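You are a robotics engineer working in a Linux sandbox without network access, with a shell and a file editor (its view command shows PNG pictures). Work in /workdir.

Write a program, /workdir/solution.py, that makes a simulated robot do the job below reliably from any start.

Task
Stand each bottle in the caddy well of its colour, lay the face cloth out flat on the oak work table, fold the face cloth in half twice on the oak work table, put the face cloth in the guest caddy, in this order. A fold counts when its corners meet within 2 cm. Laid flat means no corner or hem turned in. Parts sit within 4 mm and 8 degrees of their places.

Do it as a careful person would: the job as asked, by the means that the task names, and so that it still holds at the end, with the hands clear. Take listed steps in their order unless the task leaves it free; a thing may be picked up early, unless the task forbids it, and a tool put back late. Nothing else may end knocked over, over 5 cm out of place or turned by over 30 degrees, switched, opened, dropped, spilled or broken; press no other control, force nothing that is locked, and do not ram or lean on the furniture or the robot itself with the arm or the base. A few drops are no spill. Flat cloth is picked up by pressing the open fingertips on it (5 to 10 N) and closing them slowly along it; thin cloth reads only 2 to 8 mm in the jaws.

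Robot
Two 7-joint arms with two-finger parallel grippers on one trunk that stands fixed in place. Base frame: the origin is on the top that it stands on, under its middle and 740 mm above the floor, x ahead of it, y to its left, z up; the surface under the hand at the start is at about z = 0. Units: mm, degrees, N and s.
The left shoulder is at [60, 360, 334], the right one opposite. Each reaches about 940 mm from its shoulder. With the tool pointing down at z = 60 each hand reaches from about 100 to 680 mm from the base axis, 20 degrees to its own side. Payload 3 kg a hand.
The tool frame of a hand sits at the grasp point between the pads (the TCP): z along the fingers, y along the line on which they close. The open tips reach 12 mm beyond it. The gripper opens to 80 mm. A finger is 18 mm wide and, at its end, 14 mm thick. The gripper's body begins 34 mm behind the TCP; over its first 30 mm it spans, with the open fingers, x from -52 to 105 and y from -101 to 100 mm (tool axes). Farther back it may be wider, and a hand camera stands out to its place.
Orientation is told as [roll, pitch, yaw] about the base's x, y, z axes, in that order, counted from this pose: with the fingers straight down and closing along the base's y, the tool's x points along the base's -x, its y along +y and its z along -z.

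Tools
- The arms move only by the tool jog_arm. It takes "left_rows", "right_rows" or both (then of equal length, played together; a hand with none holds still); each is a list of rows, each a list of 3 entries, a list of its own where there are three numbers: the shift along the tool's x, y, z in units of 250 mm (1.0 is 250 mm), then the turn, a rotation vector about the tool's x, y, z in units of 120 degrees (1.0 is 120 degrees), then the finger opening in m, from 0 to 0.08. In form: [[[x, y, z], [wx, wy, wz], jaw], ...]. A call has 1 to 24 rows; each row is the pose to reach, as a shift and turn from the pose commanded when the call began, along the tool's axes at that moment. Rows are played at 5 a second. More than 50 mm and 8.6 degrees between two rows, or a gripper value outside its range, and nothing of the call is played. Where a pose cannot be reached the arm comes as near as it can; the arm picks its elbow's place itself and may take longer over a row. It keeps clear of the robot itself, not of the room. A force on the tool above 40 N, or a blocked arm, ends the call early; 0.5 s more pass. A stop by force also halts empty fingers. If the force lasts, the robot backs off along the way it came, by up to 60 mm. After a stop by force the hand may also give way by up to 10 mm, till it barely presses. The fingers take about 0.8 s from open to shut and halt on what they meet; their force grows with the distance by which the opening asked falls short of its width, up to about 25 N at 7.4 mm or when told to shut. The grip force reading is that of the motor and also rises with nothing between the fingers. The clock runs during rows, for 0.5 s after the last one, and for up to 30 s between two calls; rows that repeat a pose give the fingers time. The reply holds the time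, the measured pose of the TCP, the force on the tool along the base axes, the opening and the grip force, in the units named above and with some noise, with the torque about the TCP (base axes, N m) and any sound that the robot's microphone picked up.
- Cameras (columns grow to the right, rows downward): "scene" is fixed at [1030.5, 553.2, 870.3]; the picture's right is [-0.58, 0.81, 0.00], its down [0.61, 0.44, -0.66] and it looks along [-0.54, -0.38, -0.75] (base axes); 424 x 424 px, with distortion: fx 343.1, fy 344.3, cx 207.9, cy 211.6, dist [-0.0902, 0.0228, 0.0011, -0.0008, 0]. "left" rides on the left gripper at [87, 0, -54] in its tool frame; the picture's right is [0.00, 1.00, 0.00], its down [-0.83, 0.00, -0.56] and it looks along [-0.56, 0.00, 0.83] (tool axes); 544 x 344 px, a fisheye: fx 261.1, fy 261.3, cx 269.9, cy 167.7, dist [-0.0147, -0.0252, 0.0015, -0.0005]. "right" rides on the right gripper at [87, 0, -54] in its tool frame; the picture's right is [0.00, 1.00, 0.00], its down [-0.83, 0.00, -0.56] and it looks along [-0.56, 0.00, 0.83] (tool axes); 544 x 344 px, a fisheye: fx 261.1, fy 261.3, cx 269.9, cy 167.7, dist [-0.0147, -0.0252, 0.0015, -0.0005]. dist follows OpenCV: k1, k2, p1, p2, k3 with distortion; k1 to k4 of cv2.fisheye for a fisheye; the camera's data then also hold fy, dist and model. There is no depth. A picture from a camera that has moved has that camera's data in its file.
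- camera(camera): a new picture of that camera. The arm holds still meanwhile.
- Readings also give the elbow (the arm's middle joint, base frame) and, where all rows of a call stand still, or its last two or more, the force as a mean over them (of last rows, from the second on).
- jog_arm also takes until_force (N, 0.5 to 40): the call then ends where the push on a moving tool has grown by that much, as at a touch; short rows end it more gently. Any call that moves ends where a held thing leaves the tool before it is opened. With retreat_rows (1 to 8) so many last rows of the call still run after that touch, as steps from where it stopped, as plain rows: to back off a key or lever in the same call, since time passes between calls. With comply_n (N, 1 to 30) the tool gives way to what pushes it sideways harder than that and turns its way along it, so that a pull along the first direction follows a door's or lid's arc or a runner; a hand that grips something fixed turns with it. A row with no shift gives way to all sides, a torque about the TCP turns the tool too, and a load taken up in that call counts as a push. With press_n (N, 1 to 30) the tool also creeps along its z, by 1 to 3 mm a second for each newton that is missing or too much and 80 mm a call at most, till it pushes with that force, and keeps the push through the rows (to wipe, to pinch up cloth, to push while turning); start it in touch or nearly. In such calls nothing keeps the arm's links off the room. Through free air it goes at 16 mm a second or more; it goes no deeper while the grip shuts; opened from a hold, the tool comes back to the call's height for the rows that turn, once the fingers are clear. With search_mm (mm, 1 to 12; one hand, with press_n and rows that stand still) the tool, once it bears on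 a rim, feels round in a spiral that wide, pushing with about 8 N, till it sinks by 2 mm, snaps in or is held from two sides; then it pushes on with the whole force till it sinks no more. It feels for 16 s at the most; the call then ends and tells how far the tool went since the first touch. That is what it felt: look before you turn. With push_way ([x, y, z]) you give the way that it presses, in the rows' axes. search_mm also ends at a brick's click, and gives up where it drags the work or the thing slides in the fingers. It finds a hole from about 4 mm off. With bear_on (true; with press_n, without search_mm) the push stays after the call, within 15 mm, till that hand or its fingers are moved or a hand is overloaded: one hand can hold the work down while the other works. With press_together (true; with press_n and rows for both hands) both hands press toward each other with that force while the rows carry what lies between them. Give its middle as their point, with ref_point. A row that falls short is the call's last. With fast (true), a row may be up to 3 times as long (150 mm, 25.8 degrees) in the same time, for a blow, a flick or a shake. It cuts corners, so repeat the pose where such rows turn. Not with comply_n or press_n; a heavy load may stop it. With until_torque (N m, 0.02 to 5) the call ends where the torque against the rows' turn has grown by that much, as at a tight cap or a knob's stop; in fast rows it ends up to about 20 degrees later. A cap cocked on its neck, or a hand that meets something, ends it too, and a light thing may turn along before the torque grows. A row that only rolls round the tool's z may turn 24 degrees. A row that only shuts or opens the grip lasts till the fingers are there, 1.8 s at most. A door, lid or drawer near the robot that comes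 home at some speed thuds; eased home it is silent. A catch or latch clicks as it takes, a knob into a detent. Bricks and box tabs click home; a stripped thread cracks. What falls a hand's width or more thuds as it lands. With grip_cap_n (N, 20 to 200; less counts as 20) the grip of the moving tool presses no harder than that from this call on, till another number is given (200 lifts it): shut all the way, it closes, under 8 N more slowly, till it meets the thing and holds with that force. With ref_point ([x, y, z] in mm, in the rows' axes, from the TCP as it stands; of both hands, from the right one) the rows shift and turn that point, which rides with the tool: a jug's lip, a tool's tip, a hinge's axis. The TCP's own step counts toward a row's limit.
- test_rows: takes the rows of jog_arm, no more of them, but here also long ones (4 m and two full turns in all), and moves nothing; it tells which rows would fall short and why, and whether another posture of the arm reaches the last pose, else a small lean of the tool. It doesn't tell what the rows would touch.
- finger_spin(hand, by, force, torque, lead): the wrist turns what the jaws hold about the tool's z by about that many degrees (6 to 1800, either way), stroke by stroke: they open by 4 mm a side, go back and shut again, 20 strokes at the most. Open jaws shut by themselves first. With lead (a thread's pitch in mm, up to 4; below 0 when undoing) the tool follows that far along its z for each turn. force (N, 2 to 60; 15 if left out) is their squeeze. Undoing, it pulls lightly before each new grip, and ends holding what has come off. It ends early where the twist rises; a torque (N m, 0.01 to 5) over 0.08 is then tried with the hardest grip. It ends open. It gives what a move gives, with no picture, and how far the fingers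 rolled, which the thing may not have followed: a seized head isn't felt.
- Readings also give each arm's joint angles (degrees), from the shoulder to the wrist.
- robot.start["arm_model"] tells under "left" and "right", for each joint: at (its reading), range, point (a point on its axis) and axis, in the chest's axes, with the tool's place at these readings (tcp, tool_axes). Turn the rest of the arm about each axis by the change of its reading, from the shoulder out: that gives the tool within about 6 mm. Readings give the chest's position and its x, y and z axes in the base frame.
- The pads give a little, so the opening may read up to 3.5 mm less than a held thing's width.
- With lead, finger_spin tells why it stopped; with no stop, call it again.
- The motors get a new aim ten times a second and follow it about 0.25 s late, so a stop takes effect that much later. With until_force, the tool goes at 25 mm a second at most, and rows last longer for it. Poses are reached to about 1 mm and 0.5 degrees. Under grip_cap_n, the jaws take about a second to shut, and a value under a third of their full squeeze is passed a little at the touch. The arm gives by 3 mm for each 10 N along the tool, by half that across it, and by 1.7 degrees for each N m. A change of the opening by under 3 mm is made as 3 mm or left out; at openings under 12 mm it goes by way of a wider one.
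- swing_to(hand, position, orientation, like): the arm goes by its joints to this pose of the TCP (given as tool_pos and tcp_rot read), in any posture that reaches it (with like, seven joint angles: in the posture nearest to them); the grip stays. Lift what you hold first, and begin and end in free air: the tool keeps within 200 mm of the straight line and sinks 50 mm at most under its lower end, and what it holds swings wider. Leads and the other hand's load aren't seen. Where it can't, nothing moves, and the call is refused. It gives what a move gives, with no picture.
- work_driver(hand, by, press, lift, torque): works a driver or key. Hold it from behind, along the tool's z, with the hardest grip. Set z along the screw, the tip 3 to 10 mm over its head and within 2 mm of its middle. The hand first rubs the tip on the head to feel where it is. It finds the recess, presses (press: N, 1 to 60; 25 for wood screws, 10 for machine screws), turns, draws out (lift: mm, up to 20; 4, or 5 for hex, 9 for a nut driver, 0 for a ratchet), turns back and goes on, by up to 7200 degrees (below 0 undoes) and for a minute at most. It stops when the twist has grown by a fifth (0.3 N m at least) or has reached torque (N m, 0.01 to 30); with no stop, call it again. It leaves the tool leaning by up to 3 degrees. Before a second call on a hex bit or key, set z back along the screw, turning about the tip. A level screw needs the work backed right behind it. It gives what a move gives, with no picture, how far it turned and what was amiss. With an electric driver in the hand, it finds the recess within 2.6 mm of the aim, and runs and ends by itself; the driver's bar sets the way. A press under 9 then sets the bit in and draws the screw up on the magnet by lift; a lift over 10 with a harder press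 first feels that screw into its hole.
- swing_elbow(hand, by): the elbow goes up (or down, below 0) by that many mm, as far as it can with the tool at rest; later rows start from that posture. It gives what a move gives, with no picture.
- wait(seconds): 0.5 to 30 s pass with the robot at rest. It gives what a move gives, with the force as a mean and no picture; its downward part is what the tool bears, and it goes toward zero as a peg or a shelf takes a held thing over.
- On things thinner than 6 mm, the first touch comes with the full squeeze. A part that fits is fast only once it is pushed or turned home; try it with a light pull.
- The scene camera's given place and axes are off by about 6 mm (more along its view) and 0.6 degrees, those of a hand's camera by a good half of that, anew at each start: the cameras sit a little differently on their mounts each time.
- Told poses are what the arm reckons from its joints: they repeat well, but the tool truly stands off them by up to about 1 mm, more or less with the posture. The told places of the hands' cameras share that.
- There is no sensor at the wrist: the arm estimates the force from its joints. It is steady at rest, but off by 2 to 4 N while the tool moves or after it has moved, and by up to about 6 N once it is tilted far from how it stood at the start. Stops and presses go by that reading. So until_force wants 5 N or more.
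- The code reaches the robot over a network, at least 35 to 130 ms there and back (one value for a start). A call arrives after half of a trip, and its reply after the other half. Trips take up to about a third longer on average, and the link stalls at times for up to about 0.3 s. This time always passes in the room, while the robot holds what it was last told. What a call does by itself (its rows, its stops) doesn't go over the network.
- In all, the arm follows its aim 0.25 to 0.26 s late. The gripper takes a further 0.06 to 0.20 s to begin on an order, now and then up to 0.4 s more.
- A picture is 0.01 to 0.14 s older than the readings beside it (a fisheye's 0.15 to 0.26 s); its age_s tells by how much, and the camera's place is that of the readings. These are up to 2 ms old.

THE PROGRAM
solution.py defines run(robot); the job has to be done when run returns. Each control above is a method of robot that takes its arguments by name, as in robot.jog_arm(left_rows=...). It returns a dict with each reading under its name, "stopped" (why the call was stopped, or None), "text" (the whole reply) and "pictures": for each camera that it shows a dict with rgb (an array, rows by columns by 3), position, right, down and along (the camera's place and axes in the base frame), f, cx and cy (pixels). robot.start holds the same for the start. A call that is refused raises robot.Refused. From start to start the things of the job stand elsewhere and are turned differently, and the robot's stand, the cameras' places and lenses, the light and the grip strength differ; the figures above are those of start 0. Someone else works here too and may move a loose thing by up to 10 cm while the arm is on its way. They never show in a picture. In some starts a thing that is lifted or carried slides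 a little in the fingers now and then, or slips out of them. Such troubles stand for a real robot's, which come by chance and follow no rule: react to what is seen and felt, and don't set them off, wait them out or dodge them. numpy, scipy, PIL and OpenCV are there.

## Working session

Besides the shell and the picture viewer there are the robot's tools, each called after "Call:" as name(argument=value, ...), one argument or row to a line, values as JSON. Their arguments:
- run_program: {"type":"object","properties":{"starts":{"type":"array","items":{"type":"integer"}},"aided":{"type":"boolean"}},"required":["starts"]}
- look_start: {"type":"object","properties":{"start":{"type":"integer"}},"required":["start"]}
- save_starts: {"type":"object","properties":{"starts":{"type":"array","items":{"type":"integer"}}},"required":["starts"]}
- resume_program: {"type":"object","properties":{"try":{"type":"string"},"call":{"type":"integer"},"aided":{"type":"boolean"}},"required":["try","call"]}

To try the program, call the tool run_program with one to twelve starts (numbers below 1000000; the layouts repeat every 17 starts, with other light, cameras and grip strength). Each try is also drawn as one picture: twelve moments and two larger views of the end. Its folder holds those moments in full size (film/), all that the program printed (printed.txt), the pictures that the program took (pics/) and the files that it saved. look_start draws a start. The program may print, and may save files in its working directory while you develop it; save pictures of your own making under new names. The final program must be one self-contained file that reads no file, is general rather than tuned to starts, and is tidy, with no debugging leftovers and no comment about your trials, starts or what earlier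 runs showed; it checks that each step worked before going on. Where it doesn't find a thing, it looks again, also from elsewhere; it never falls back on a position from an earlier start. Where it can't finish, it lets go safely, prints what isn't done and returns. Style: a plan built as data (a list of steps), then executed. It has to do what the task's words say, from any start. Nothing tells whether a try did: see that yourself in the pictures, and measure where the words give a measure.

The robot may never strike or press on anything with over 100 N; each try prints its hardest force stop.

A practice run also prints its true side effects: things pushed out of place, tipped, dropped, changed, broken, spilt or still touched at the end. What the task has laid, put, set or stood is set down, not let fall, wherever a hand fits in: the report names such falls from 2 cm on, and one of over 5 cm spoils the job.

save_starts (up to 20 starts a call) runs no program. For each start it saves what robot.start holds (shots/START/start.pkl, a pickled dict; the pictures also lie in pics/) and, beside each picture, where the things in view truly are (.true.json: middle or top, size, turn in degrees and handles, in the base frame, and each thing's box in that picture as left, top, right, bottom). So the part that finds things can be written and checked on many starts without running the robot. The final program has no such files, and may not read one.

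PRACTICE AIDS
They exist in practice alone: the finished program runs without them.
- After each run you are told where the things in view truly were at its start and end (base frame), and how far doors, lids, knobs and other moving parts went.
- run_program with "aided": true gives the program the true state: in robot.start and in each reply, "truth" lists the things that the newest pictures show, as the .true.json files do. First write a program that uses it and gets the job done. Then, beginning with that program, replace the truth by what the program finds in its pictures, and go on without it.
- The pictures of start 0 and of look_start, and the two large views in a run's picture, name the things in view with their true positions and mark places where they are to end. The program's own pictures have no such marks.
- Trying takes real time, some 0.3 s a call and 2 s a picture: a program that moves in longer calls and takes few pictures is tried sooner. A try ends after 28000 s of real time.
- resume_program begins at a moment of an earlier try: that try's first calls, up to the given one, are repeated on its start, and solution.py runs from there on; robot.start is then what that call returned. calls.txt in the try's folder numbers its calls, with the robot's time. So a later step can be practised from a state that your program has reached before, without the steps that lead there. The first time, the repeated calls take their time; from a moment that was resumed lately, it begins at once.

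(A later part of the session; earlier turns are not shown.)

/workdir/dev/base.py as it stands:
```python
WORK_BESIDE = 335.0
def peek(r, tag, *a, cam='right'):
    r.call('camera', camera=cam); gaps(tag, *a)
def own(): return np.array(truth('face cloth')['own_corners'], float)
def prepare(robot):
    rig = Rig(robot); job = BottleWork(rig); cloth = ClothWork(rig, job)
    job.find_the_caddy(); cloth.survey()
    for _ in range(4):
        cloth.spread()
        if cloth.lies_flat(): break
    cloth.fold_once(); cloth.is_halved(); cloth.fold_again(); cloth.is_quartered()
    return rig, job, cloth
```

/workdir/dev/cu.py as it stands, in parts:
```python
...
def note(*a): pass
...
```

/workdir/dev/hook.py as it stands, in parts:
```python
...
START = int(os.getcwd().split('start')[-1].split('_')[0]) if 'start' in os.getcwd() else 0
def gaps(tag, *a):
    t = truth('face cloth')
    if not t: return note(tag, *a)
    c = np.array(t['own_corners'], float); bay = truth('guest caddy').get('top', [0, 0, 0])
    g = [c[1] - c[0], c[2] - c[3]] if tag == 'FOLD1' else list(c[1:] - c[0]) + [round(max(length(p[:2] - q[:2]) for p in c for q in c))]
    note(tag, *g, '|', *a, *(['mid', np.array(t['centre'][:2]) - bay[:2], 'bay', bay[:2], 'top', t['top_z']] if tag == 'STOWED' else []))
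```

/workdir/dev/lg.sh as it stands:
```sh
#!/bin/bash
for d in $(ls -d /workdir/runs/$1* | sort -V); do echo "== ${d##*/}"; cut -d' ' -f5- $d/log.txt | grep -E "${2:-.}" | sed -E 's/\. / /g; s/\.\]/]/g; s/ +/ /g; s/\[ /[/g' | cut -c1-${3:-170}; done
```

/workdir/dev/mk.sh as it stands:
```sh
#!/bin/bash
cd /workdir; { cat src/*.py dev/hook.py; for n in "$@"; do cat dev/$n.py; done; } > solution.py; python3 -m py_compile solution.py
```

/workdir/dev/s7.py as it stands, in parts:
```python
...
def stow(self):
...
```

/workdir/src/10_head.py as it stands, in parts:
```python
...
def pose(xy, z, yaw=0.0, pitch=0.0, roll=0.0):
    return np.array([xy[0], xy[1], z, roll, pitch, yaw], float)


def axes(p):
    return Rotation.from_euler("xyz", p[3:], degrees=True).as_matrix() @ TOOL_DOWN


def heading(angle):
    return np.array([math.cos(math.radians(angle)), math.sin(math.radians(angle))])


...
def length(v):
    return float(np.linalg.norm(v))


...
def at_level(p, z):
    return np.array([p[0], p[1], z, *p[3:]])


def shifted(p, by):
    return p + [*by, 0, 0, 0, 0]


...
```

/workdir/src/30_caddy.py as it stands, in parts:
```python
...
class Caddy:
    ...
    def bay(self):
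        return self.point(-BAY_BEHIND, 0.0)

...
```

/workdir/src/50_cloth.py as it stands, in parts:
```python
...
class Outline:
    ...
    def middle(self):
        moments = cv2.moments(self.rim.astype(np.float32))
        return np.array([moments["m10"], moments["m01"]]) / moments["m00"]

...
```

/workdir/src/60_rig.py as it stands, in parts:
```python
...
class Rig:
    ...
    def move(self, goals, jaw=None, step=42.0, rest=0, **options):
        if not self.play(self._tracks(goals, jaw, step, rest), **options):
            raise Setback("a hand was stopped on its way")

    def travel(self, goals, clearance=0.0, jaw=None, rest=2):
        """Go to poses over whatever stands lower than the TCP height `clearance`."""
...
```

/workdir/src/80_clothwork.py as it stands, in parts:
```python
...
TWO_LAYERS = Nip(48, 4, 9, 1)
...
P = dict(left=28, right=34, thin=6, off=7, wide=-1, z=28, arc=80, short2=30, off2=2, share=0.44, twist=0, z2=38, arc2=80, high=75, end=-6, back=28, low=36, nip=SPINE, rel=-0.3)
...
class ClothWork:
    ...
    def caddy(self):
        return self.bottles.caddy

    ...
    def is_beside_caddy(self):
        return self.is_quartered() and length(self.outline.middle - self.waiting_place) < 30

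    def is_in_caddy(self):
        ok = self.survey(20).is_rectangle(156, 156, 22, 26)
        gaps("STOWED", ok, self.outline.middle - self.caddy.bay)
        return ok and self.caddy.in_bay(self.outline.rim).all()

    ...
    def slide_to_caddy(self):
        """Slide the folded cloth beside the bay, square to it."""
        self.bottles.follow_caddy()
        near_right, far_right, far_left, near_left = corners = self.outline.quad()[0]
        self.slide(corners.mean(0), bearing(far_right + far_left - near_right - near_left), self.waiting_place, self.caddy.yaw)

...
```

Call:
run_program(
  starts=[0,1,2,3,4,5],
  aided=true,
)

```text
start 0: the program ran to its end; ended at 154 s after 74 calls; force stops 0; side effects: none; picture: runs/031_start0/film.png
truly, at the start (base frame, mm): after sun bottle middle [363.0, 375.0, 44.0], turned -102.0 degrees; bath foam bottle middle [443.0, 255.0, 44.0], turned -93.0 degrees; hand wash bottle middle [504.0, 411.0, 39.0], turned 60.0 degrees; bath salts bottle middle [363.0, 255.0, 37.0], turned -75.0 degrees; shampoo bottle middle [403.0, 315.0, 44.0], turned -66.0 degrees; face cloth middle [416.0, -17.0, 12.0], its own corners [[471.0, 97.0, 3.0], [387.0, 151.0, 3.0], [327.0, -131.0, 10.0], [445.0, -185.0, 3.0]], 43% lying open; oak work table top [353.0, 0.0, 0.0], turned -90.0 degrees; guest caddy top [340.0, -325.0, 5.0], turned -90.0 degrees; toiletries tray middle [403.0, 315.0, 6.0], turned -90.0 degrees; yellow t-shirt middle [641.0, -371.0, 32.0], its own corners (two of the hem, then the upper outer ends) [[562.0, -376.0, 1.0], [634.0, -367.0, 1.0], [690.0, -469.0, 1.0], [586.0, -294.0, 1.0]], the middle of its top edge [725.0, -393.0, 5.0], 20% lying open
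truly, at the end (base frame, mm): after sun bottle middle [363.0, 375.0, 44.0], turned -102.0 degrees; bath foam bottle middle [680.0, 161.0, 14.0], turned 144.0 degrees; hand wash bottle middle [504.0, 411.0, 39.0], turned 60.0 degrees; bath salts bottle middle [363.0, 255.0, 37.0], turned -75.0 degrees; shampoo bottle middle [403.0, 315.0, 44.0], turned -66.0 degrees; face cloth middle [345.0, -283.0, 23.0], its own corners [[269.0, -367.0, 23.0], [277.0, -377.0, 8.0], [270.0, -349.0, 9.0], [314.0, -186.0, 17.0]], 29% lying open; oak work table top [353.0, 0.0, 0.0], turned -90.0 degrees; guest caddy top [340.0, -325.0, 5.0], turned -90.0 degrees; guest caddy middle [378.0, -325.0, 14.0], turned -90.0 degrees; yellow t-shirt middle [641.0, -371.0, 32.0], its own corners (two of the hem, then the upper outer ends) [[562.0, -376.0, 1.0], [634.0, -367.0, 1.0], [690.0, -469.0, 1.0], [586.0, -294.0, 1.0]], the middle of its top edge [725.0, -393.0, 5.0], 20% lying open; clock dial tray middle [553.0, -390.0, -180.0], turned -90.0 degrees; toiletries tray middle [403.0, 315.0, 6.0], turned -90.0 degrees; clock case tray middle [553.0, -90.0, -180.0], turned -90.0 degrees

start 1: the program ran to its end; ended at 182 s after 84 calls; force stops 0; side effects: none; picture: runs/031_start1/film.png
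truly, at the start (base frame, mm): after sun bottle middle [333.0, 292.0, 44.0], turned -104.0 degrees; bath foam bottle middle [408.0, 169.0, 44.0], turned -95.0 degrees; hand wash bottle middle [413.0, 289.0, 44.0], turned -86.0 degrees; bath salts bottle middle [328.0, 172.0, 37.0], turned -77.0 degrees; shampoo bottle middle [371.0, 231.0, 44.0], turned -68.0 degrees; face cloth middle [306.0, -154.0, 14.0], its own corners [[365.0, -41.0, 3.0], [281.0, 13.0, 3.0], [215.0, -264.0, 11.0], [313.0, -313.0, 35.0]], 41% lying open; oak work table top [303.0, -100.0, 0.0], turned -90.0 degrees; guest caddy top [291.0, -425.0, 5.0], turned -90.0 degrees; toiletries tray middle [371.0, 231.0, 6.0], turned -92.0 degrees; guest caddy middle [328.0, -425.0, 14.0], turned -90.0 degrees; yellow t-shirt middle [591.0, -471.0, 32.0], its own corners (two of the hem, then the upper outer ends) [[512.0, -475.0, 1.0], [584.0, -467.0, 1.0], [640.0, -569.0, 1.0], [536.0, -394.0, 1.0]], the middle of its top edge [675.0, -493.0, 5.0], 20% lying open
truly, at the end (base frame, mm): after sun bottle middle [333.0, 292.0, 44.0], turned -104.0 degrees; bath foam bottle middle [408.0, 169.0, 44.0], turned -95.0 degrees; hand wash bottle middle [413.0, 289.0, 44.0], turned -86.0 degrees; bath salts bottle middle [328.0, 172.0, 37.0], turned -77.0 degrees; shampoo bottle middle [371.0, 231.0, 44.0], turned -68.0 degrees; face cloth middle [293.0, -402.0, 20.0], its own corners [[216.0, -473.0, 25.0], [226.0, -481.0, 8.0], [223.0, -462.0, 8.0], [236.0, -435.0, 7.0]], 26% lying open; oak work table top [303.0, -100.0, 0.0], turned -90.0 degrees; guest caddy top [291.0, -425.0, 5.0], turned -90.0 degrees; guest caddy middle [328.0, -425.0, 14.0], turned -90.0 degrees; yellow t-shirt middle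 [591.0, -471.0, 32.0], its own corners (two of the hem, then the upper outer ends) [[512.0, -475.0, 1.0], [584.0, -467.0, 1.0], [640.0, -569.0, 1.0], [536.0, -394.0, 1.0]], the middle of its top edge [675.0, -493.0, 5.0], 20% lying open

start 2: the program crashed; ended at 119 s after 51 calls; force stops 1, the hardest at 40 N; side effects: gc bath foam is still touched; picture: runs/031_start2/film.png
truly, at the start (base frame, mm): after sun bottle middle [377.0, 324.0, 44.0], turned -103.0 degrees; bath foam bottle middle [455.0, 202.0, 44.0], turned -94.0 degrees; hand wash bottle middle [481.0, 394.0, 39.0], turned -160.0 degrees; bath salts bottle middle [375.0, 204.0, 37.0], turned -76.0 degrees; shampoo bottle middle [416.0, 263.0, 44.0], turned -67.0 degrees; face cloth middle [364.0, -104.0, 14.0], its own corners [[428.0, 6.0, 3.0], [347.0, 65.0, 3.0], [267.0, -209.0, 11.0], [363.0, -264.0, 36.0]], 42% lying open; oak work table top [353.0, -50.0, 0.0], turned -90.0 degrees; guest caddy top [340.0, -375.0, 5.0], turned -90.0 degrees; toiletries tray middle [416.0, 263.0, 6.0], turned -91.0 degrees; guest caddy middle [378.0, -375.0, 14.0], turned -90.0 degrees; yellow t-shirt middle [641.0, -421.0, 32.0], its own corners (two of the hem, then the upper outer ends) [[562.0, -426.0, 1.0], [634.0, -417.0, 1.0], [690.0, -519.0, 1.0], [586.0, -344.0, 1.0]], the middle of its top edge [725.0, -443.0, 5.0], 20% lying open
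truly, at the end (base frame, mm): after sun bottle middle [377.0, 324.0, 44.0], turned -103.0 degrees; bath foam bottle middle [455.0, 203.0, 44.0], turned -94.0 degrees; hand wash bottle middle [481.0, 394.0, 39.0], turned -160.0 degrees; bath salts bottle middle [375.0, 204.0, 37.0], turned -76.0 degrees; shampoo bottle middle [416.0, 263.0, 44.0], turned -67.0 degrees; face cloth middle [443.0, -39.0, 7.0], its own corners [[382.0, 120.0, 3.0], [386.0, 109.0, 14.0], [366.0, -182.0, 19.0], [360.0, -178.0, 3.0]], 51% lying open; oak work table top [353.0, -50.0, 0.0], turned -90.0 degrees; guest caddy top [340.0, -375.0, 5.0], turned -90.0 degrees; toiletries tray middle [416.0, 263.0, 6.0], turned -91.0 degrees; clock case tray middle [553.0, -140.0, -180.0], turned -90.0 degrees
Traceback (most recent call last):
  File "solution.py", line 1524, in run
    rig, job, cloth = prepare(robot)
                      ~~~~~~~^^^^^^^
  File "solution.py", line 1491, in prepare
    cloth.fold_once(); cloth.is_halved(); cloth.fold_again(); cloth.is_quartered()
                                          ~~~~~~~~~~~~~~~~^^
  File "solution.py", line 1498, in fold_again
    self.pinch({"right": Edge(start, way, bearing(way) + 90)}, TWO_LAYERS, 14)
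    ~~~~~~~~~~^^^^^^^^^^^^^^^^^^^^^^^^^^^^^^^^^^^^^^^^^^^^^^^^^^^^^^^^^^^^^^^^
  File "solution.py", line 1218, in pinch
    self.come_down({hand: edge.tool(nip, 0) for hand, edge in edges.items()}, nip.opening, thickness)
    ~~~~~~~~~~~~~~^^^^^^^^^^^^^^^^^^^^^^^^^^^^^^^^^^^^^^^^^^^^^^^^^^^^^^^^^^^^^^^^^^^^^^^^^^^^^^^^^^^
  File "solution.py", line 1212, in come_down
    rig.move({hand: at_level(goal, thickness + 22) for hand, goal in goals.items()})
    ~~~~~~~~^^^^^^^^^^^^^^^^^^^^^^^^^^^^^^^^^^^^^^^^^^^^^^^^^^^^^^^^^^^^^^^^^^^^^^^^
  File "solution.py", line 760, in move
    raise Setback("a hand was stopped on its way")
<run_path>.Setback: a hand was stopped on its way

start 3: the program ran to its end; ended at 186 s after 84 calls; force stops 0; side effects: none; picture: runs/031_start3/film.png
truly, at the start (base frame, mm): after sun bottle middle [311.0, 320.0, 44.0], turned -100.0 degrees; bath foam bottle middle [396.0, 203.0, 44.0], turned -91.0 degrees; hand wash bottle middle [405.0, 411.0, 39.0], turned -153.0 degrees; bath salts bottle middle [316.0, 200.0, 37.0], turned -73.0 degrees; shampoo bottle middle [354.0, 262.0, 44.0], turned -64.0 degrees; face cloth middle [315.0, -39.0, 12.0], its own corners [[377.0, 72.0, 3.0], [297.0, 131.0, 3.0], [218.0, -146.0, 10.0], [332.0, -209.0, 3.0]], 42% lying open; oak work table top [303.0, -50.0, 0.0], turned -90.0 degrees; guest caddy top [290.0, -375.0, 5.0], turned -90.0 degrees; toiletries tray middle [354.0, 262.0, 6.0], turned -88.0 degrees
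truly, at the end (base frame, mm): bath foam bottle middle [394.0, 202.0, 44.0], turned -101.0 degrees; hand wash bottle middle [405.0, 411.0, 39.0], turned -153.0 degrees; bath salts bottle middle [316.0, 200.0, 37.0], turned -73.0 degrees; face cloth middle [292.0, -342.0, 23.0], its own corners [[219.0, -424.0, 24.0], [222.0, -438.0, 8.0], [217.0, -404.0, 9.0], [272.0, -237.0, 24.0]], 29% lying open; oak work table top [303.0, -50.0, 0.0], turned -90.0 degrees; guest caddy top [290.0, -375.0, 5.0], turned -90.0 degrees; guest caddy middle [328.0, -375.0, 14.0], turned -90.0 degrees; yellow t-shirt middle [591.0, -421.0, 32.0], its own corners (two of the hem, then the upper outer ends) [[512.0, -426.0, 1.0], [584.0, -417.0, 1.0], [640.0, -519.0, 1.0], [536.0, -344.0, 1.0]], the middle of its top edge [675.0, -443.0, 5.0], 20% lying open

start 4: the program crashed; ended at 127 s after 51 calls; force stops 1, the hardest at 40 N; side effects: gc bath foam is still touched; picture: runs/031_start4/film.png
truly, at the start (base frame, mm): after sun bottle middle [363.0, 275.0, 44.0], turned -102.0 degrees; bath foam bottle middle [443.0, 155.0, 44.0], turned -93.0 degrees; hand wash bottle middle [462.0, 367.0, 39.0], turned -19.0 degrees; bath salts bottle middle [363.0, 155.0, 37.0], turned -75.0 degrees; shampoo bottle middle [403.0, 215.0, 44.0], turned -66.0 degrees; face cloth middle [411.0, -97.0, 12.0], its own corners [[455.0, 22.0, 3.0], [367.0, 68.0, 3.0], [332.0, -218.0, 10.0], [455.0, -262.0, 3.0]], 43% lying open; oak work table top [353.0, -100.0, 0.0], turned -90.0 degrees; guest caddy top [341.0, -425.0, 5.0], turned -90.0 degrees; toiletries tray middle [403.0, 215.0, 6.0], turned -90.0 degrees; yellow t-shirt middle [641.0, -471.0, 32.0],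 its own corners (two of the hem, then the upper outer ends) [[562.0, -475.0, 1.0], [634.0, -467.0, 1.0], [690.0, -569.0, 1.0], [586.0, -394.0, 1.0]], the middle of its top edge [725.0, -493.0, 5.0], 20% lying open; guest caddy middle [378.0, -425.0, 14.0], turned -90.0 degrees
truly, at the end (base frame, mm): after sun bottle middle [363.0, 275.0, 44.0], turned -102.0 degrees; bath foam bottle middle [444.0, 156.0, 44.0], turned -92.0 degrees; hand wash bottle middle [462.0, 367.0, 39.0], turned -19.0 degrees; bath salts bottle middle [363.0, 155.0, 37.0], turned -75.0 degrees; shampoo bottle middle [403.0, 215.0, 44.0], turned -66.0 degrees; face cloth middle [439.0, -89.0, 7.0], its own corners [[375.0, 72.0, 3.0], [375.0, 58.0, 14.0], [359.0, -231.0, 20.0], [358.0, -227.0, 3.0]], 51% lying open; oak work table top [353.0, -100.0, 0.0], turned -90.0 degrees; guest caddy top [341.0, -425.0, 5.0], turned -90.0 degrees; toiletries tray middle [403.0, 215.0, 6.0], turned -90.0 degrees; clock case tray middle [553.0, -190.0, -180.0], turned -90.0 degrees
Traceback (most recent call last):
  File "solution.py", line 1524, in run
    rig, job, cloth = prepare(robot)
                      ~~~~~~~^^^^^^^
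  File "solution.py", line 1491, in prepare
    cloth.fold_once(); cloth.is_halved(); cloth.fold_again(); cloth.is_quartered()
                                          ~~~~~~~~~~~~~~~~^^
  File "solution.py", line 1498, in fold_again
    self.pinch({"right": Edge(start, way, bearing(way) + 90)}, TWO_LAYERS, 14)
    ~~~~~~~~~~^^^^^^^^^^^^^^^^^^^^^^^^^^^^^^^^^^^^^^^^^^^^^^^^^^^^^^^^^^^^^^^^
  File "solution.py", line 1218, in pinch
    self.come_down({hand: edge.tool(nip, 0) for hand, edge in edges.items()}, nip.opening, thickness)
    ~~~~~~~~~~~~~~^^^^^^^^^^^^^^^^^^^^^^^^^^^^^^^^^^^^^^^^^^^^^^^^^^^^^^^^^^^^^^^^^^^^^^^^^^^^^^^^^^^
  File "solution.py", line 1212, in come_down
    rig.move({hand: at_level(goal, thickness + 22) for hand, goal in goals.items()})
    ~~~~~~~~^^^^^^^^^^^^^^^^^^^^^^^^^^^^^^^^^^^^^^^^^^^^^^^^^^^^^^^^^^^^^^^^^^^^^^^^
  File "solution.py", line 760, in move
    raise Setback("a hand was stopped on its way")
<run_path>.Setback: a hand was stopped on its way

start 5: the program crashed; ended at 121 s after 51 calls; force stops 1, the hardest at 40 N; side effects: gc bath foam is still touched; picture: runs/031_start5/film.png
truly, at the start (base frame, mm): after sun bottle middle [370.0, 324.0, 44.0], turned -102.0 degrees; bath foam bottle middle [451.0, 205.0, 44.0], turned -93.0 degrees; hand wash bottle middle [440.0, 419.0, 39.0], turned 127.0 degrees; bath salts bottle middle [371.0, 204.0, 37.0], turned -75.0 degrees; shampoo bottle middle [411.0, 265.0, 44.0], turned -66.0 degrees; face cloth middle [344.0, -18.0, 12.0], its own corners [[411.0, 89.0, 3.0], [333.0, 152.0, 3.0], [242.0, -121.0, 10.0], [354.0, -189.0, 3.0]], 43% lying open; oak work table top [353.0, -50.0, 0.0], turned -90.0 degrees; guest caddy top [341.0, -375.0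, 5.0], turned -90.0 degrees; toiletries tray middle [411.0, 265.0, 6.0], turned -90.0 degrees
truly, at the end (base frame, mm): after sun bottle middle [370.0, 324.0, 44.0], turned -102.0 degrees; bath foam bottle middle [452.0, 206.0, 44.0], turned -92.0 degrees; bath salts bottle middle [371.0, 204.0, 37.0], turned -75.0 degrees; shampoo bottle middle [411.0, 265.0, 44.0], turned -66.0 degrees; face cloth middle [441.0, -40.0, 7.0], its own corners [[380.0, 122.0, 3.0], [378.0, 107.0, 13.0], [364.0, -185.0, 21.0], [358.0, -178.0, 3.0]], 51% lying open; oak work table top [353.0, -50.0, 0.0], turned -90.0 degrees; guest caddy top [341.0, -375.0, 5.0], turned -90.0 degrees; toiletries tray middle [411.0, 265.0, 6.0], turned -90.0 degrees
Traceback (most recent call last):
  File "solution.py", line 1524, in run
    rig, job, cloth = prepare(robot)
                      ~~~~~~~^^^^^^^
  File "solution.py", line 1491, in prepare
    cloth.fold_once(); cloth.is_halved(); cloth.fold_again(); cloth.is_quartered()
                                          ~~~~~~~~~~~~~~~~^^
  File "solution.py", line 1498, in fold_again
    self.pinch({"right": Edge(start, way, bearing(way) + 90)}, TWO_LAYERS, 14)
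    ~~~~~~~~~~^^^^^^^^^^^^^^^^^^^^^^^^^^^^^^^^^^^^^^^^^^^^^^^^^^^^^^^^^^^^^^^^
  File "solution.py", line 1218, in pinch
    self.come_down({hand: edge.tool(nip, 0) for hand, edge in edges.items()}, nip.opening, thickness)
    ~~~~~~~~~~~~~~^^^^^^^^^^^^^^^^^^^^^^^^^^^^^^^^^^^^^^^^^^^^^^^^^^^^^^^^^^^^^^^^^^^^^^^^^^^^^^^^^^^
  File "solution.py", line 1212, in come_down
    rig.move({hand: at_level(goal, thickness + 22) for hand, goal in goals.items()})
    ~~~~~~~~^^^^^^^^^^^^^^^^^^^^^^^^^^^^^^^^^^^^^^^^^^^^^^^^^^^^^^^^^^^^^^^^^^^^^^^^
  File "solution.py", line 760, in move
    raise Setback("a hand was stopped on its way")
<run_path>.Setback: a hand was stopped on its way
```

```bash
cd /workdir; dev/lg.sh 031 "FOLD|NIP|LAID|STOWED|VAR|nip" 170; python3 dev/cu.py 031 0 2>&1 | tail -1; ls runs/031_start1 runs/031_start1/film
```

```text
== 031_start0
nip [(21.0, 11.0), (15.4, 3.0)] 
nip [(16.4, 8.6), (14.9, 6.7)] 
FOLD1 [2 -12 10] [5 -5 17] | True 
nip [(16.8, 6.7)] 
FOLD2 [4 -6 -16] [-3 16 -13] [-3 22 -21] 29 | True 
VAR {'nip': Nip(opening=48, outside=4, tilt=9, scoop=1)} 
FOLD2 [4 -6 -15] [-1 17 -13] [0 22 -20] 28 | True 
nip [(27.5, 8.0)] 
NIP [13 -17 -34] [-8 3 -29] [-12 9 -46] 36 | 27.5 8.0 
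LAID [13 -11 -33] [-2 22 -32] [45 198 -19] 211 | 
STOWED [8 -10 -15] [1 18 -14] [45 181 -6] 195 | False [5.36 44.05] mid [5 42] bay [340.0, -325.0] top 52.0 
== 031_start1
nip [(20.8, 10.8), (15.7, 3.2)] 
nip [(16.3, 8.3), (15.1, 4.3)] 
FOLD1 [0 -15 9] [4 -6 18] | True 
nip [(17.1, 7.1)] 
FOLD2 [2 -3 -14] [-6 17 -13] [-5 22 -22] 26 | True 
VAR {'nip': Nip(opening=56, outside=5, tilt=12, scoop=1)} 
FOLD2 [2 -3 -14] [-5 17 -12] [-4 23 -21] 27 | True 
nip [(24.9, 9.4)] 
NIP [22 -9 -45] [5 1 -38] [-2 9 -45] 30 | 24.9 9.4 
LAID [17 2 -41] [-3 21 -31] [10 55 -42] 56 | 
STOWED [10 -8 -17] [7 11 -17] [20 38 -18] 47 | True [2.21 22.06] mid [2 23] bay [291.0, -425.0] top 43.0 
== 031_start2
nip [(20.7, 4.0), (15.6, 5.8)] 
nip [(15.5, 2.9), (15.0, 5.4)] 
FOLD1 [4 -11 11] [6 -4 16] | True 
== 031_start3
nip [(20.9, 4.2), (16.1, 7.0)] 
nip [(16.4, 7.4), (15.1, 5.9)] 
FOLD1 [2 -12 10] [2 -6 16] | True 
nip [(16.5, 8.5)] 
FOLD2 [3 -7 -16] [-4 18 -12] [-3 24 -21] 32 | True 
VAR {'nip': Nip(opening=48, outside=6, tilt=14, scoop=1)} 
FOLD2 [4 -6 -15] [-3 19 -11] [-2 25 -20] 32 | True 
nip [(25.8, 7.3)] 
NIP [18 -11 -47] [-6 4 -35] [-9 12 -47] 35 | 25.8 7.3 
LAID [22 -15 -42] [-1 27 -38] [54 194 -28] 211 | 
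STOWED [3 -14 -16] [-2 20 -15] [53 187 0] 207 | False [1.17 30.16] mid [2 33] bay [290.0, -375.0] top 55.0 
== 031_start4
nip [(20.4, 4.3), (15.6, 4.7)] 
nip [(16.5, 7.2), (15.0, 6.1)] 
FOLD1 [0 -14 11] [1 -4 17] | True 
== 031_start5
nip [(20.9, 4.4), (15.7, 2.9)] 
nip [(16.2, 7.4), (14.7, 6.3)] 
FOLD1 [-2 -15 10] [6 -7 18] | True 
IndexError: list index out of range
runs/031_start1:
calls.txt
film
film.png
log.txt
my_p001.png
my_p002.png
my_p003.png
my_p004.png
my_p005.png
my_p006.png
my_p007.png
my_p008.png
my_p009.png
my_p010.png
my_p011.png
my_p012.png
my_p013.png
my_p014.png
my_p015.png
my_p016.png
my_p017.png
my_p018.png
my_p019.png
my_p020.png
my_p021.png
my_p022.png
p001.pkl
p002.pkl
p003.pkl
p004.pkl
p005.pkl
p006.pkl
p007.pkl
p008.pkl
p009.pkl
p010.pkl
p011.pkl
p012.pkl
p013.pkl
p014.pkl
p015.pkl
p016.pkl
p017.pkl
p018.pkl
p019.pkl
p020.pkl
p021.pkl
p022.pkl
pics
printed.txt
solution.py

runs/031_start1/film:
00_0s.png
01_14s.png
02_30s.png
03_42s.png
04_56s.png
05_71s.png
06_96s.png
07_111s.png
08_125s.png
09_142s.png
10_165s.png
11_182s.png
```

```bash
cd /workdir; dev/lg.sh 030 "FOLD|nip" 170 | head -30; grep -h quad runs/031_start1/log.txt | cut -c1-330;  grep -h quad runs/030_start25/log.txt | cut -c1-330
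```

```text
== 030_start24
nip [(21.0, 7.9), (15.8, 3.2)] 
nip [(16.3, 5.5), (16.1, 5.6)] 
FOLD1 [1 8 9] [-2 14 4] | False 
nip [(19.5, 7.6)] 
FOLD2 [1 8 5] [-10 6 10] [6 11 20] 17 | True 
FOLD2 [2 8 5] [-9 6 10] [6 10 19] 16 | True 
nip [(27.0, 8.7)] 
== 030_start25
nip [(20.8, 7.8), (15.6, 3.6)] 
nip [(17.1, 5.7), (14.8, 6.8)] 
FOLD1 [4 6 13] [1 13 16] | True 
nip [(16.8, 7.8)] 
FOLD2 [2 6 5] [0 8 11] [2 5 20] 8 | True 
FOLD2 [3 6 5] [1 7 11] [3 3 19] 7 | True 
nip [(25.2, 9.2)] 
== 030_start26
nip [(20.9, 4.2), (15.9, 6.2)] 
nip [(16.6, 6.4), (14.6, 6.1)] 
FOLD1 [1 5 10] [-1 11 16] | True 
nip [(16.6, 7.8)] 
FOLD2 [2 4 5] [3 13 9] [4 5 20] 13 | True 
FOLD2 [2 5 5] [3 13 9] [2 4 20] 13 | True 
nip [(27.2, 7.9)] 
== 030_start27
nip [(20.2, 7.2), (16.6, 7.6)] 
nip [(15.7, 7.9), (14.7, 6.5)] 
FOLD1 [2 3 11] [-2 12 15] | True 
nip [(17.0, 7.2)] 
FOLD2 [2 4 5] [1 15 8] [3 7 19] 15 | True 
[45s w76 c22 p8] quad [[409.4, -229.3], [504.7, -272.7], [471.3, 24.4], [372.1, 26.3]] [104.71 298.95  99.28 258.39] 48.42 cloth TRUE [[469, 19, 3], [381, 59, 6], [360, -228, 11], [464, -267, 3]] top 29.0 open 0.43
[83s w189 c36 p10] quad [[354.5, -229.4], [655.5, -237.6], [668.2, 61.9], [371.1, 70.1]] [301.15 299.78 297.19 299.96] 13.22 cloth TRUE [[372, 69, 3], [665, 59, 11], [655, -237, 4], [355, -228, 3]] top 11.0 open 1.0
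[111s w269 c48 p12] quad [[353.5, -238.2], [501.2, -250.3], [516.3, 55.0], [370.4, 67.5]] [148.14 305.62 146.47 306.18] 8.71 cloth TRUE [[371, 68, 3], [371, 53, 12], [359, -236, 21], [355, -230, 3]] top 24.0 open 0.52
[130s w331 c58 p14] quad [[352.5, -256.6], [504.4, -249.0], [509.7, -99.9], [359.4, -96.0]] [152.15 149.18 150.36 160.78] 8.53 cloth TRUE [[360, -252, 25], [362, -255, 11], [354, -235, 12], [355, -230, 3]] top 41.0 open 0.27
[158s w382 c70 p17] quad [[209.8, -262.9], [359.9, -258.9], [369.4, -110.7], [220.8, -100.9]] [150.2  148.48 148.9  162.3 ] 7.9 cloth TRUE [[216, -258, 24], [218, -261, 10], [211, -241, 12], [212, -235, 3]] top 40.0 open 0.27
[180s w459 c82 p21] quad [[213.5, -482.9], [359.8, -482.4], [375.2, -336.9], [224.1, -318.3]] [146.33 146.28 152.16 164.87] 10.14 cloth TRUE [[216, -473, 25], [226, -481, 8], [223, -462, 8], [236, -435, 7]] top 43.0 open 0.26
[44s w120 c22 p8] quad [[385.8, -231.6], [501.3, -287.9], [468.0, 17.2], [373.0, 19.8]] [128.53 306.87  95.   251.74] 29.45 cloth TRUE [[466, 2, 3], [378, 39, 3], [359, -247, 11], [460, -282, 3]] top 29.0 open 0.43
[86s w260 c36 p10] quad [[356.9, -248.4], [655.5, -263.3], [673.9, 39.1], [376.5, 50.7]] [298.94 302.93 297.71 299.72] 13.43 cloth TRUE [[376, 50, 3], [671, 37, 8], [657, -262, 3], [356, -248, 3]] top 11.0 open 1.0
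[115s w321 c48 p12] quad [[357.8, -248.5], [505.8, -262.9], [520.9, 43.1], [375.2, 58.4]] [148.7  306.36 146.58 307.31] 7.15 cloth TRUE [[375, 49, 3], [379, 55, 16], [362, -237, 19], [361, -250, 3]] top 21.0 open 0.51
[134s w366 c58 p14] quad [[369.8, -88.6], [517.7, -89.3], [526.0, 66.4], [375.3, 63.5]] [147.88 155.93 150.76 152.12] 5.15 cloth TRUE [[375, 56, 3], [377, 62, 8], [375, 64, 14], [377, 61, 23]] top 41.0 open 0.26
[161s w426 c70 p17] quad [[265.0, -261.3], [411.7, -261.1], [419.9, -106.8], [269.8, -108.4]] [146.74 154.56 150.08 152.97] 4.95 cloth TRUE [[269, -116, 3], [272, -110, 8], [270, -109, 14], [272, -113, 22]] top 41.0 open 0.26
[185s w511 c85 p22] quad [[271.1, -504.2], [407.5, -508.2], [425.6, -361.1], [271.2, -339.9]] [136.48 148.19 155.85 164.3 ] 13.03 cloth TRUE [[275, -345, 8], [286, -344, 17], [279, -353, 21], [273, -365, 27]] top 42.0 open 0.25
```

```bash
cd /workdir; for p in 022 023 024; do grep -l "def straddle" runs/${p}_*/solution.py | head -1; done; dev/lg.sh 022 "FOLD2|NIP|LAID|VAR|HANG" 130 | head -90
```

```text
runs/022_start0/solution.py
== 022_start0
FOLD2 [-1 7 5] [1 9 10] [3 8 20] 9 | True 
VAR (26, 0, 0, 5) 
NIP [-1 7 5] [0 9 10] [3 8 20] 9 | z 12.9 13.0 w 77.7 tipdepth [18.03 23.8 24.56 21.77] 
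HANG [2 20 -4] [107 24 248] [116 15 254] 117 | 
LAID [1 18 4] [-8 157 30] [0 148 34] 157 | 
FOLD2 [1 19 4] [-28 162 7] [-19 156 22] 164 | False 
NIP [1 19 4] [-28 162 7] [-19 156 22] 164 | z 12.8 12.8 w 76.2 tipdepth [-91.59 -80.24 33.31 22.55] 
HANG [1 19 4] [-27 163 7] [-19 155 23] 165 | 
LAID [1 19 4] [-28 163 0] [-22 158 7] 165 | 
FOLD2 [2 18 3] [-11 171 0] [-6 163 11] 171 | False 
NIP [2 18 3] [-23 150 4] [-5 150 25] 152 | z 22.3 20.5 w 10.1 tipdepth [-105.88 -92.06 31.42 21.37] 
HANG [2 14 -6] [41 44 217] [58 40 237] 70 | 
LAID [11 57 0] [-34 209 10] [-17 205 30] 212 | 
FOLD2 [10 54 0] [-43 206 0] [-38 197 12] 210 | False 
== 022_start1
== 022_start2
FOLD2 [2 2 5] [1 15 7] [-1 3 18] 15 | True 
VAR (32, 0, 0, 5) 
NIP [2 0 10] [-2 10 20] [0 -3 35] 13 | z 15.4 15.2 w 10.4 tipdepth [21.04 19.71 29.83 18.8 ] 
HANG [2 0 10] [-2 10 19] [2 -6 36] 16 | 
LAID [2 0 10] [-1 9 19] [0 -8 33] 17 | 
FOLD2 [-1 -2 9] [-5 10 14] [-11 -10 19] 21 | False 
NIP [-1 -2 9] [-5 10 14] [-11 -10 19] 21 | z 12.2 12.3 w 64.1 tipdepth [7.54 6.77 18.25 7.8 ] 
HANG [1 -1 9] [-4 10 13] [-10 -9 19] 20 | 
LAID [1 -1 3] [-4 11 9] [-15 -9 8] 23 | 
FOLD2 [-1 -1 6] [-2 12 9] [-17 -6 14] 23 | False 
NIP [-2 2 11] [-3 17 17] [-3 2 22] 17 | z 24.2 24.1 w 8.6 tipdepth [7.36 10.06 23.81 10.52] 
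HANG [-2 1 11] [-2 16 16] [-3 2 22] 16 | 
LAID [-1 1 11] [-2 16 16] [-2 2 22] 16 | 
FOLD2 [-2 -1 9] [-6 13 11] [-14 -2 23] 17 | False 
== 022_start3
FOLD2 [-10 5 4] [-10 21 9] [5 8 20] 23 | True 
VAR (40, 0, 0, 7) 
NIP [-11 1 3] [-10 17 15] [1 1 31] 20 | z 17.8 16.7 w 13.4 tipdepth [20.32 27.87 39.88 20.5 ] 
HANG [-10 1 3] [-9 17 15] [2 0 31] 20 | 
LAID [-10 1 2] [-9 17 14] [3 1 30] 20 | 
FOLD2 [-10 4 5] [-11 19 13] [2 5 27] 22 | False 
NIP [-10 4 5] [-11 19 13] [2 5 27] 22 | z 12.6 12.5 w 76.9 tipdepth [6.55 15.87 28.29 9.25] 
HANG [24 43 -7] [23 77 17] [76 -10 255] 102 | 
LAID [30 47 -2] [52 96 -2] [-19 119 26] 121 | 
FOLD2 [30 48 -2] [52 97 -2] [-29 103 17] 110 | False 
NIP [30 48 -2] [52 97 -2] [-29 103 17] 110 | z 12.4 12.3 w 52.4 tipdepth [-57.67 -49.16 -33.92 31.44] 
HANG [39 24 -32] [40 -32 -15] [47 -27 238] 56 | 
LAID [67 99 0] [50 97 2] [-47 152 36] 159 | 
FOLD2 [69 100 -1] [53 97 -1] [-34 181 8] 184 | False 
== 022_start4
FOLD2 [4 3 5] [4 11 9] [5 5 20] 12 | True 
VAR (26, 10, 20, 5) 
NIP [0 -2 6] [1 12 21] [4 2 37] 14 | z 14.8 14.7 w 11.2 tipdepth [22.08 20.59 30.37 20.91] 
HANG [1 -2 6] [2 10 21] [8 -3 44] 14 | 
LAID [1 -2 7] [1 11 21] [2 -2 33] 13 | 
FOLD2 [3 5 9] [0 14 14] [-1 9 28] 14 | False 
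NIP [2 1 5] [2 11 7] [3 5 30] 11 | z 17.8 14.8 w 7.6 tipdepth [18.51 17.81 24.93 19.96] 
HANG [1 1 5] [1 10 8] [4 4 30] 10 | 
LAID [1 1 5] [2 10 8] [4 3 30] 10 | 
FOLD2 [3 5 6] [2 16 11] [2 12 25] 16 | False 
NIP [1 1 7] [-2 10 12] [3 7 27] 10 | z 15.0 14.9 w 8.6 tipdepth [21.04 21.05 29.59 23.95] 
HANG [0 0 7] [-3 8 12] [9 5 33] 12 | 
LAID [0 1 8] [-2 10 12] [6 6 30] 10 | 
FOLD2 [2 3 9] [2 15 12] [2 10 25] 15 | False 
== 022_start5
FOLD2 [-1 0 6] [3 13 6] [1 1 19] 14 | True 
VAR (26, 10, -20, 5) 
NIP [-1 -3 12] [0 10 16] [0 -1 27] 13 | z 14.8 14.6 w 42.0 tipdepth [11.69 10.13 19.09 10.94] 
HANG [-1 1 6] [3 15 8] [-2 0 19] 16 | 
LAID [0 1 4] [3 15 5] [-2 -1 14] 17 | 
FOLD2 [-1 2 6] [0 15 7] [-3 -1 21] 16 | True 
NIP [-1 1 4] [-3 6 2] [2 6 28] 7 | z 14.7 14.7 w 8.4 tipdepth [11.02 12.41 16.83 12.66] 
HANG [-1 1 3] [-3 6 2] [5 8 28] 9 | 
LAID [-1 1 4] [-3 6 2] [3 6 29] 7 | 
FOLD2 [0 -2 6] [-2 10 4] [-4 -3 20] 13 | True 
NIP [0 -1 5] [-2 10 2] [-4 -3 21] 13 | z 14.5 14.6 w 46.5 tipdepth [12.62 11.99 20.45 13.85] 
HANG [35 -41 16] [137 -23 246] [98 -131 7] 164 | 
LAID [25 -16 9] [14 96 21] [118 -116 21] 236 | 
FOLD2 [25 -17 9] [25 104 1] [118 -117 19] 240 | False 
```

```bash
cd /workdir; sed -i 's/^WORK_BESIDE = 335.0/WORK_BESIDE = 315.0/' dev/base.py; cat > dev/s9.py <<'E'
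def stroke(self, height, by, k):
    rig, left = self.rig, heading(self.caddy.yaw + 90)
    end = pose((self.caddy.bay[0] - 8, self.outline.middle[1] + 38), 5 + height + 14.4, self.caddy.yaw, 20)
    end[:2] -= 12 * axes(end)[:2, 2]
    start = shifted(end, -by)
    rig.travel({"right": at_level(start, 70)}, 70, jaw=30, rest=0)
    rig.move({"right": start}, step=10, rest=2)
    f = rig.state['right_force']
    rig.move({"right": end}, step=3, rest=2)
    rig.move({"right": at_level(end, 70)}, step=15)
    return f
def closeups(self, tag, *a):
    rig = self.rig
    c = self.caddy.bay + (-78, 78)
    for p in (pose(c + (85, 0), 120, 0, 20), pose(c + (80, 60), 110, 35, 20)):
        rig.travel({"right": p}, 110, jaw=80); peek(rig, "CLOSE")
    gaps(tag, *a)
def run(robot):
    P.update(dict(left=30, right=34, off=9, off2=9, short2=33, back=22, low=32, nip=TWO_LAYERS, high=78, end=-15, rel=0.3))
    rig, job, cloth = prepare(robot)
    height = [14, 11][START % 2]
    note('VAR', height)
    cloth.slide_to_caddy(); cloth.is_beside_caddy(); cloth.stow(); cloth.is_in_caddy(); closeups(cloth, 'T_0')
    for k in range(1, 4):
        c = own()[:, :2]
        r = np.array([c[:, 0].min(), c[:, 1].max()]) - c[3]
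        by = 1.5 * (r - (-3, 5)) * (np.abs(r) > (5, 7))
        if length(by) < 4: break
        f = stroke(cloth, height, by, k); closeups(cloth, f'T_{k}', by, f[2])
E
dev/mk.sh base s9
```

```text
(no output)
```

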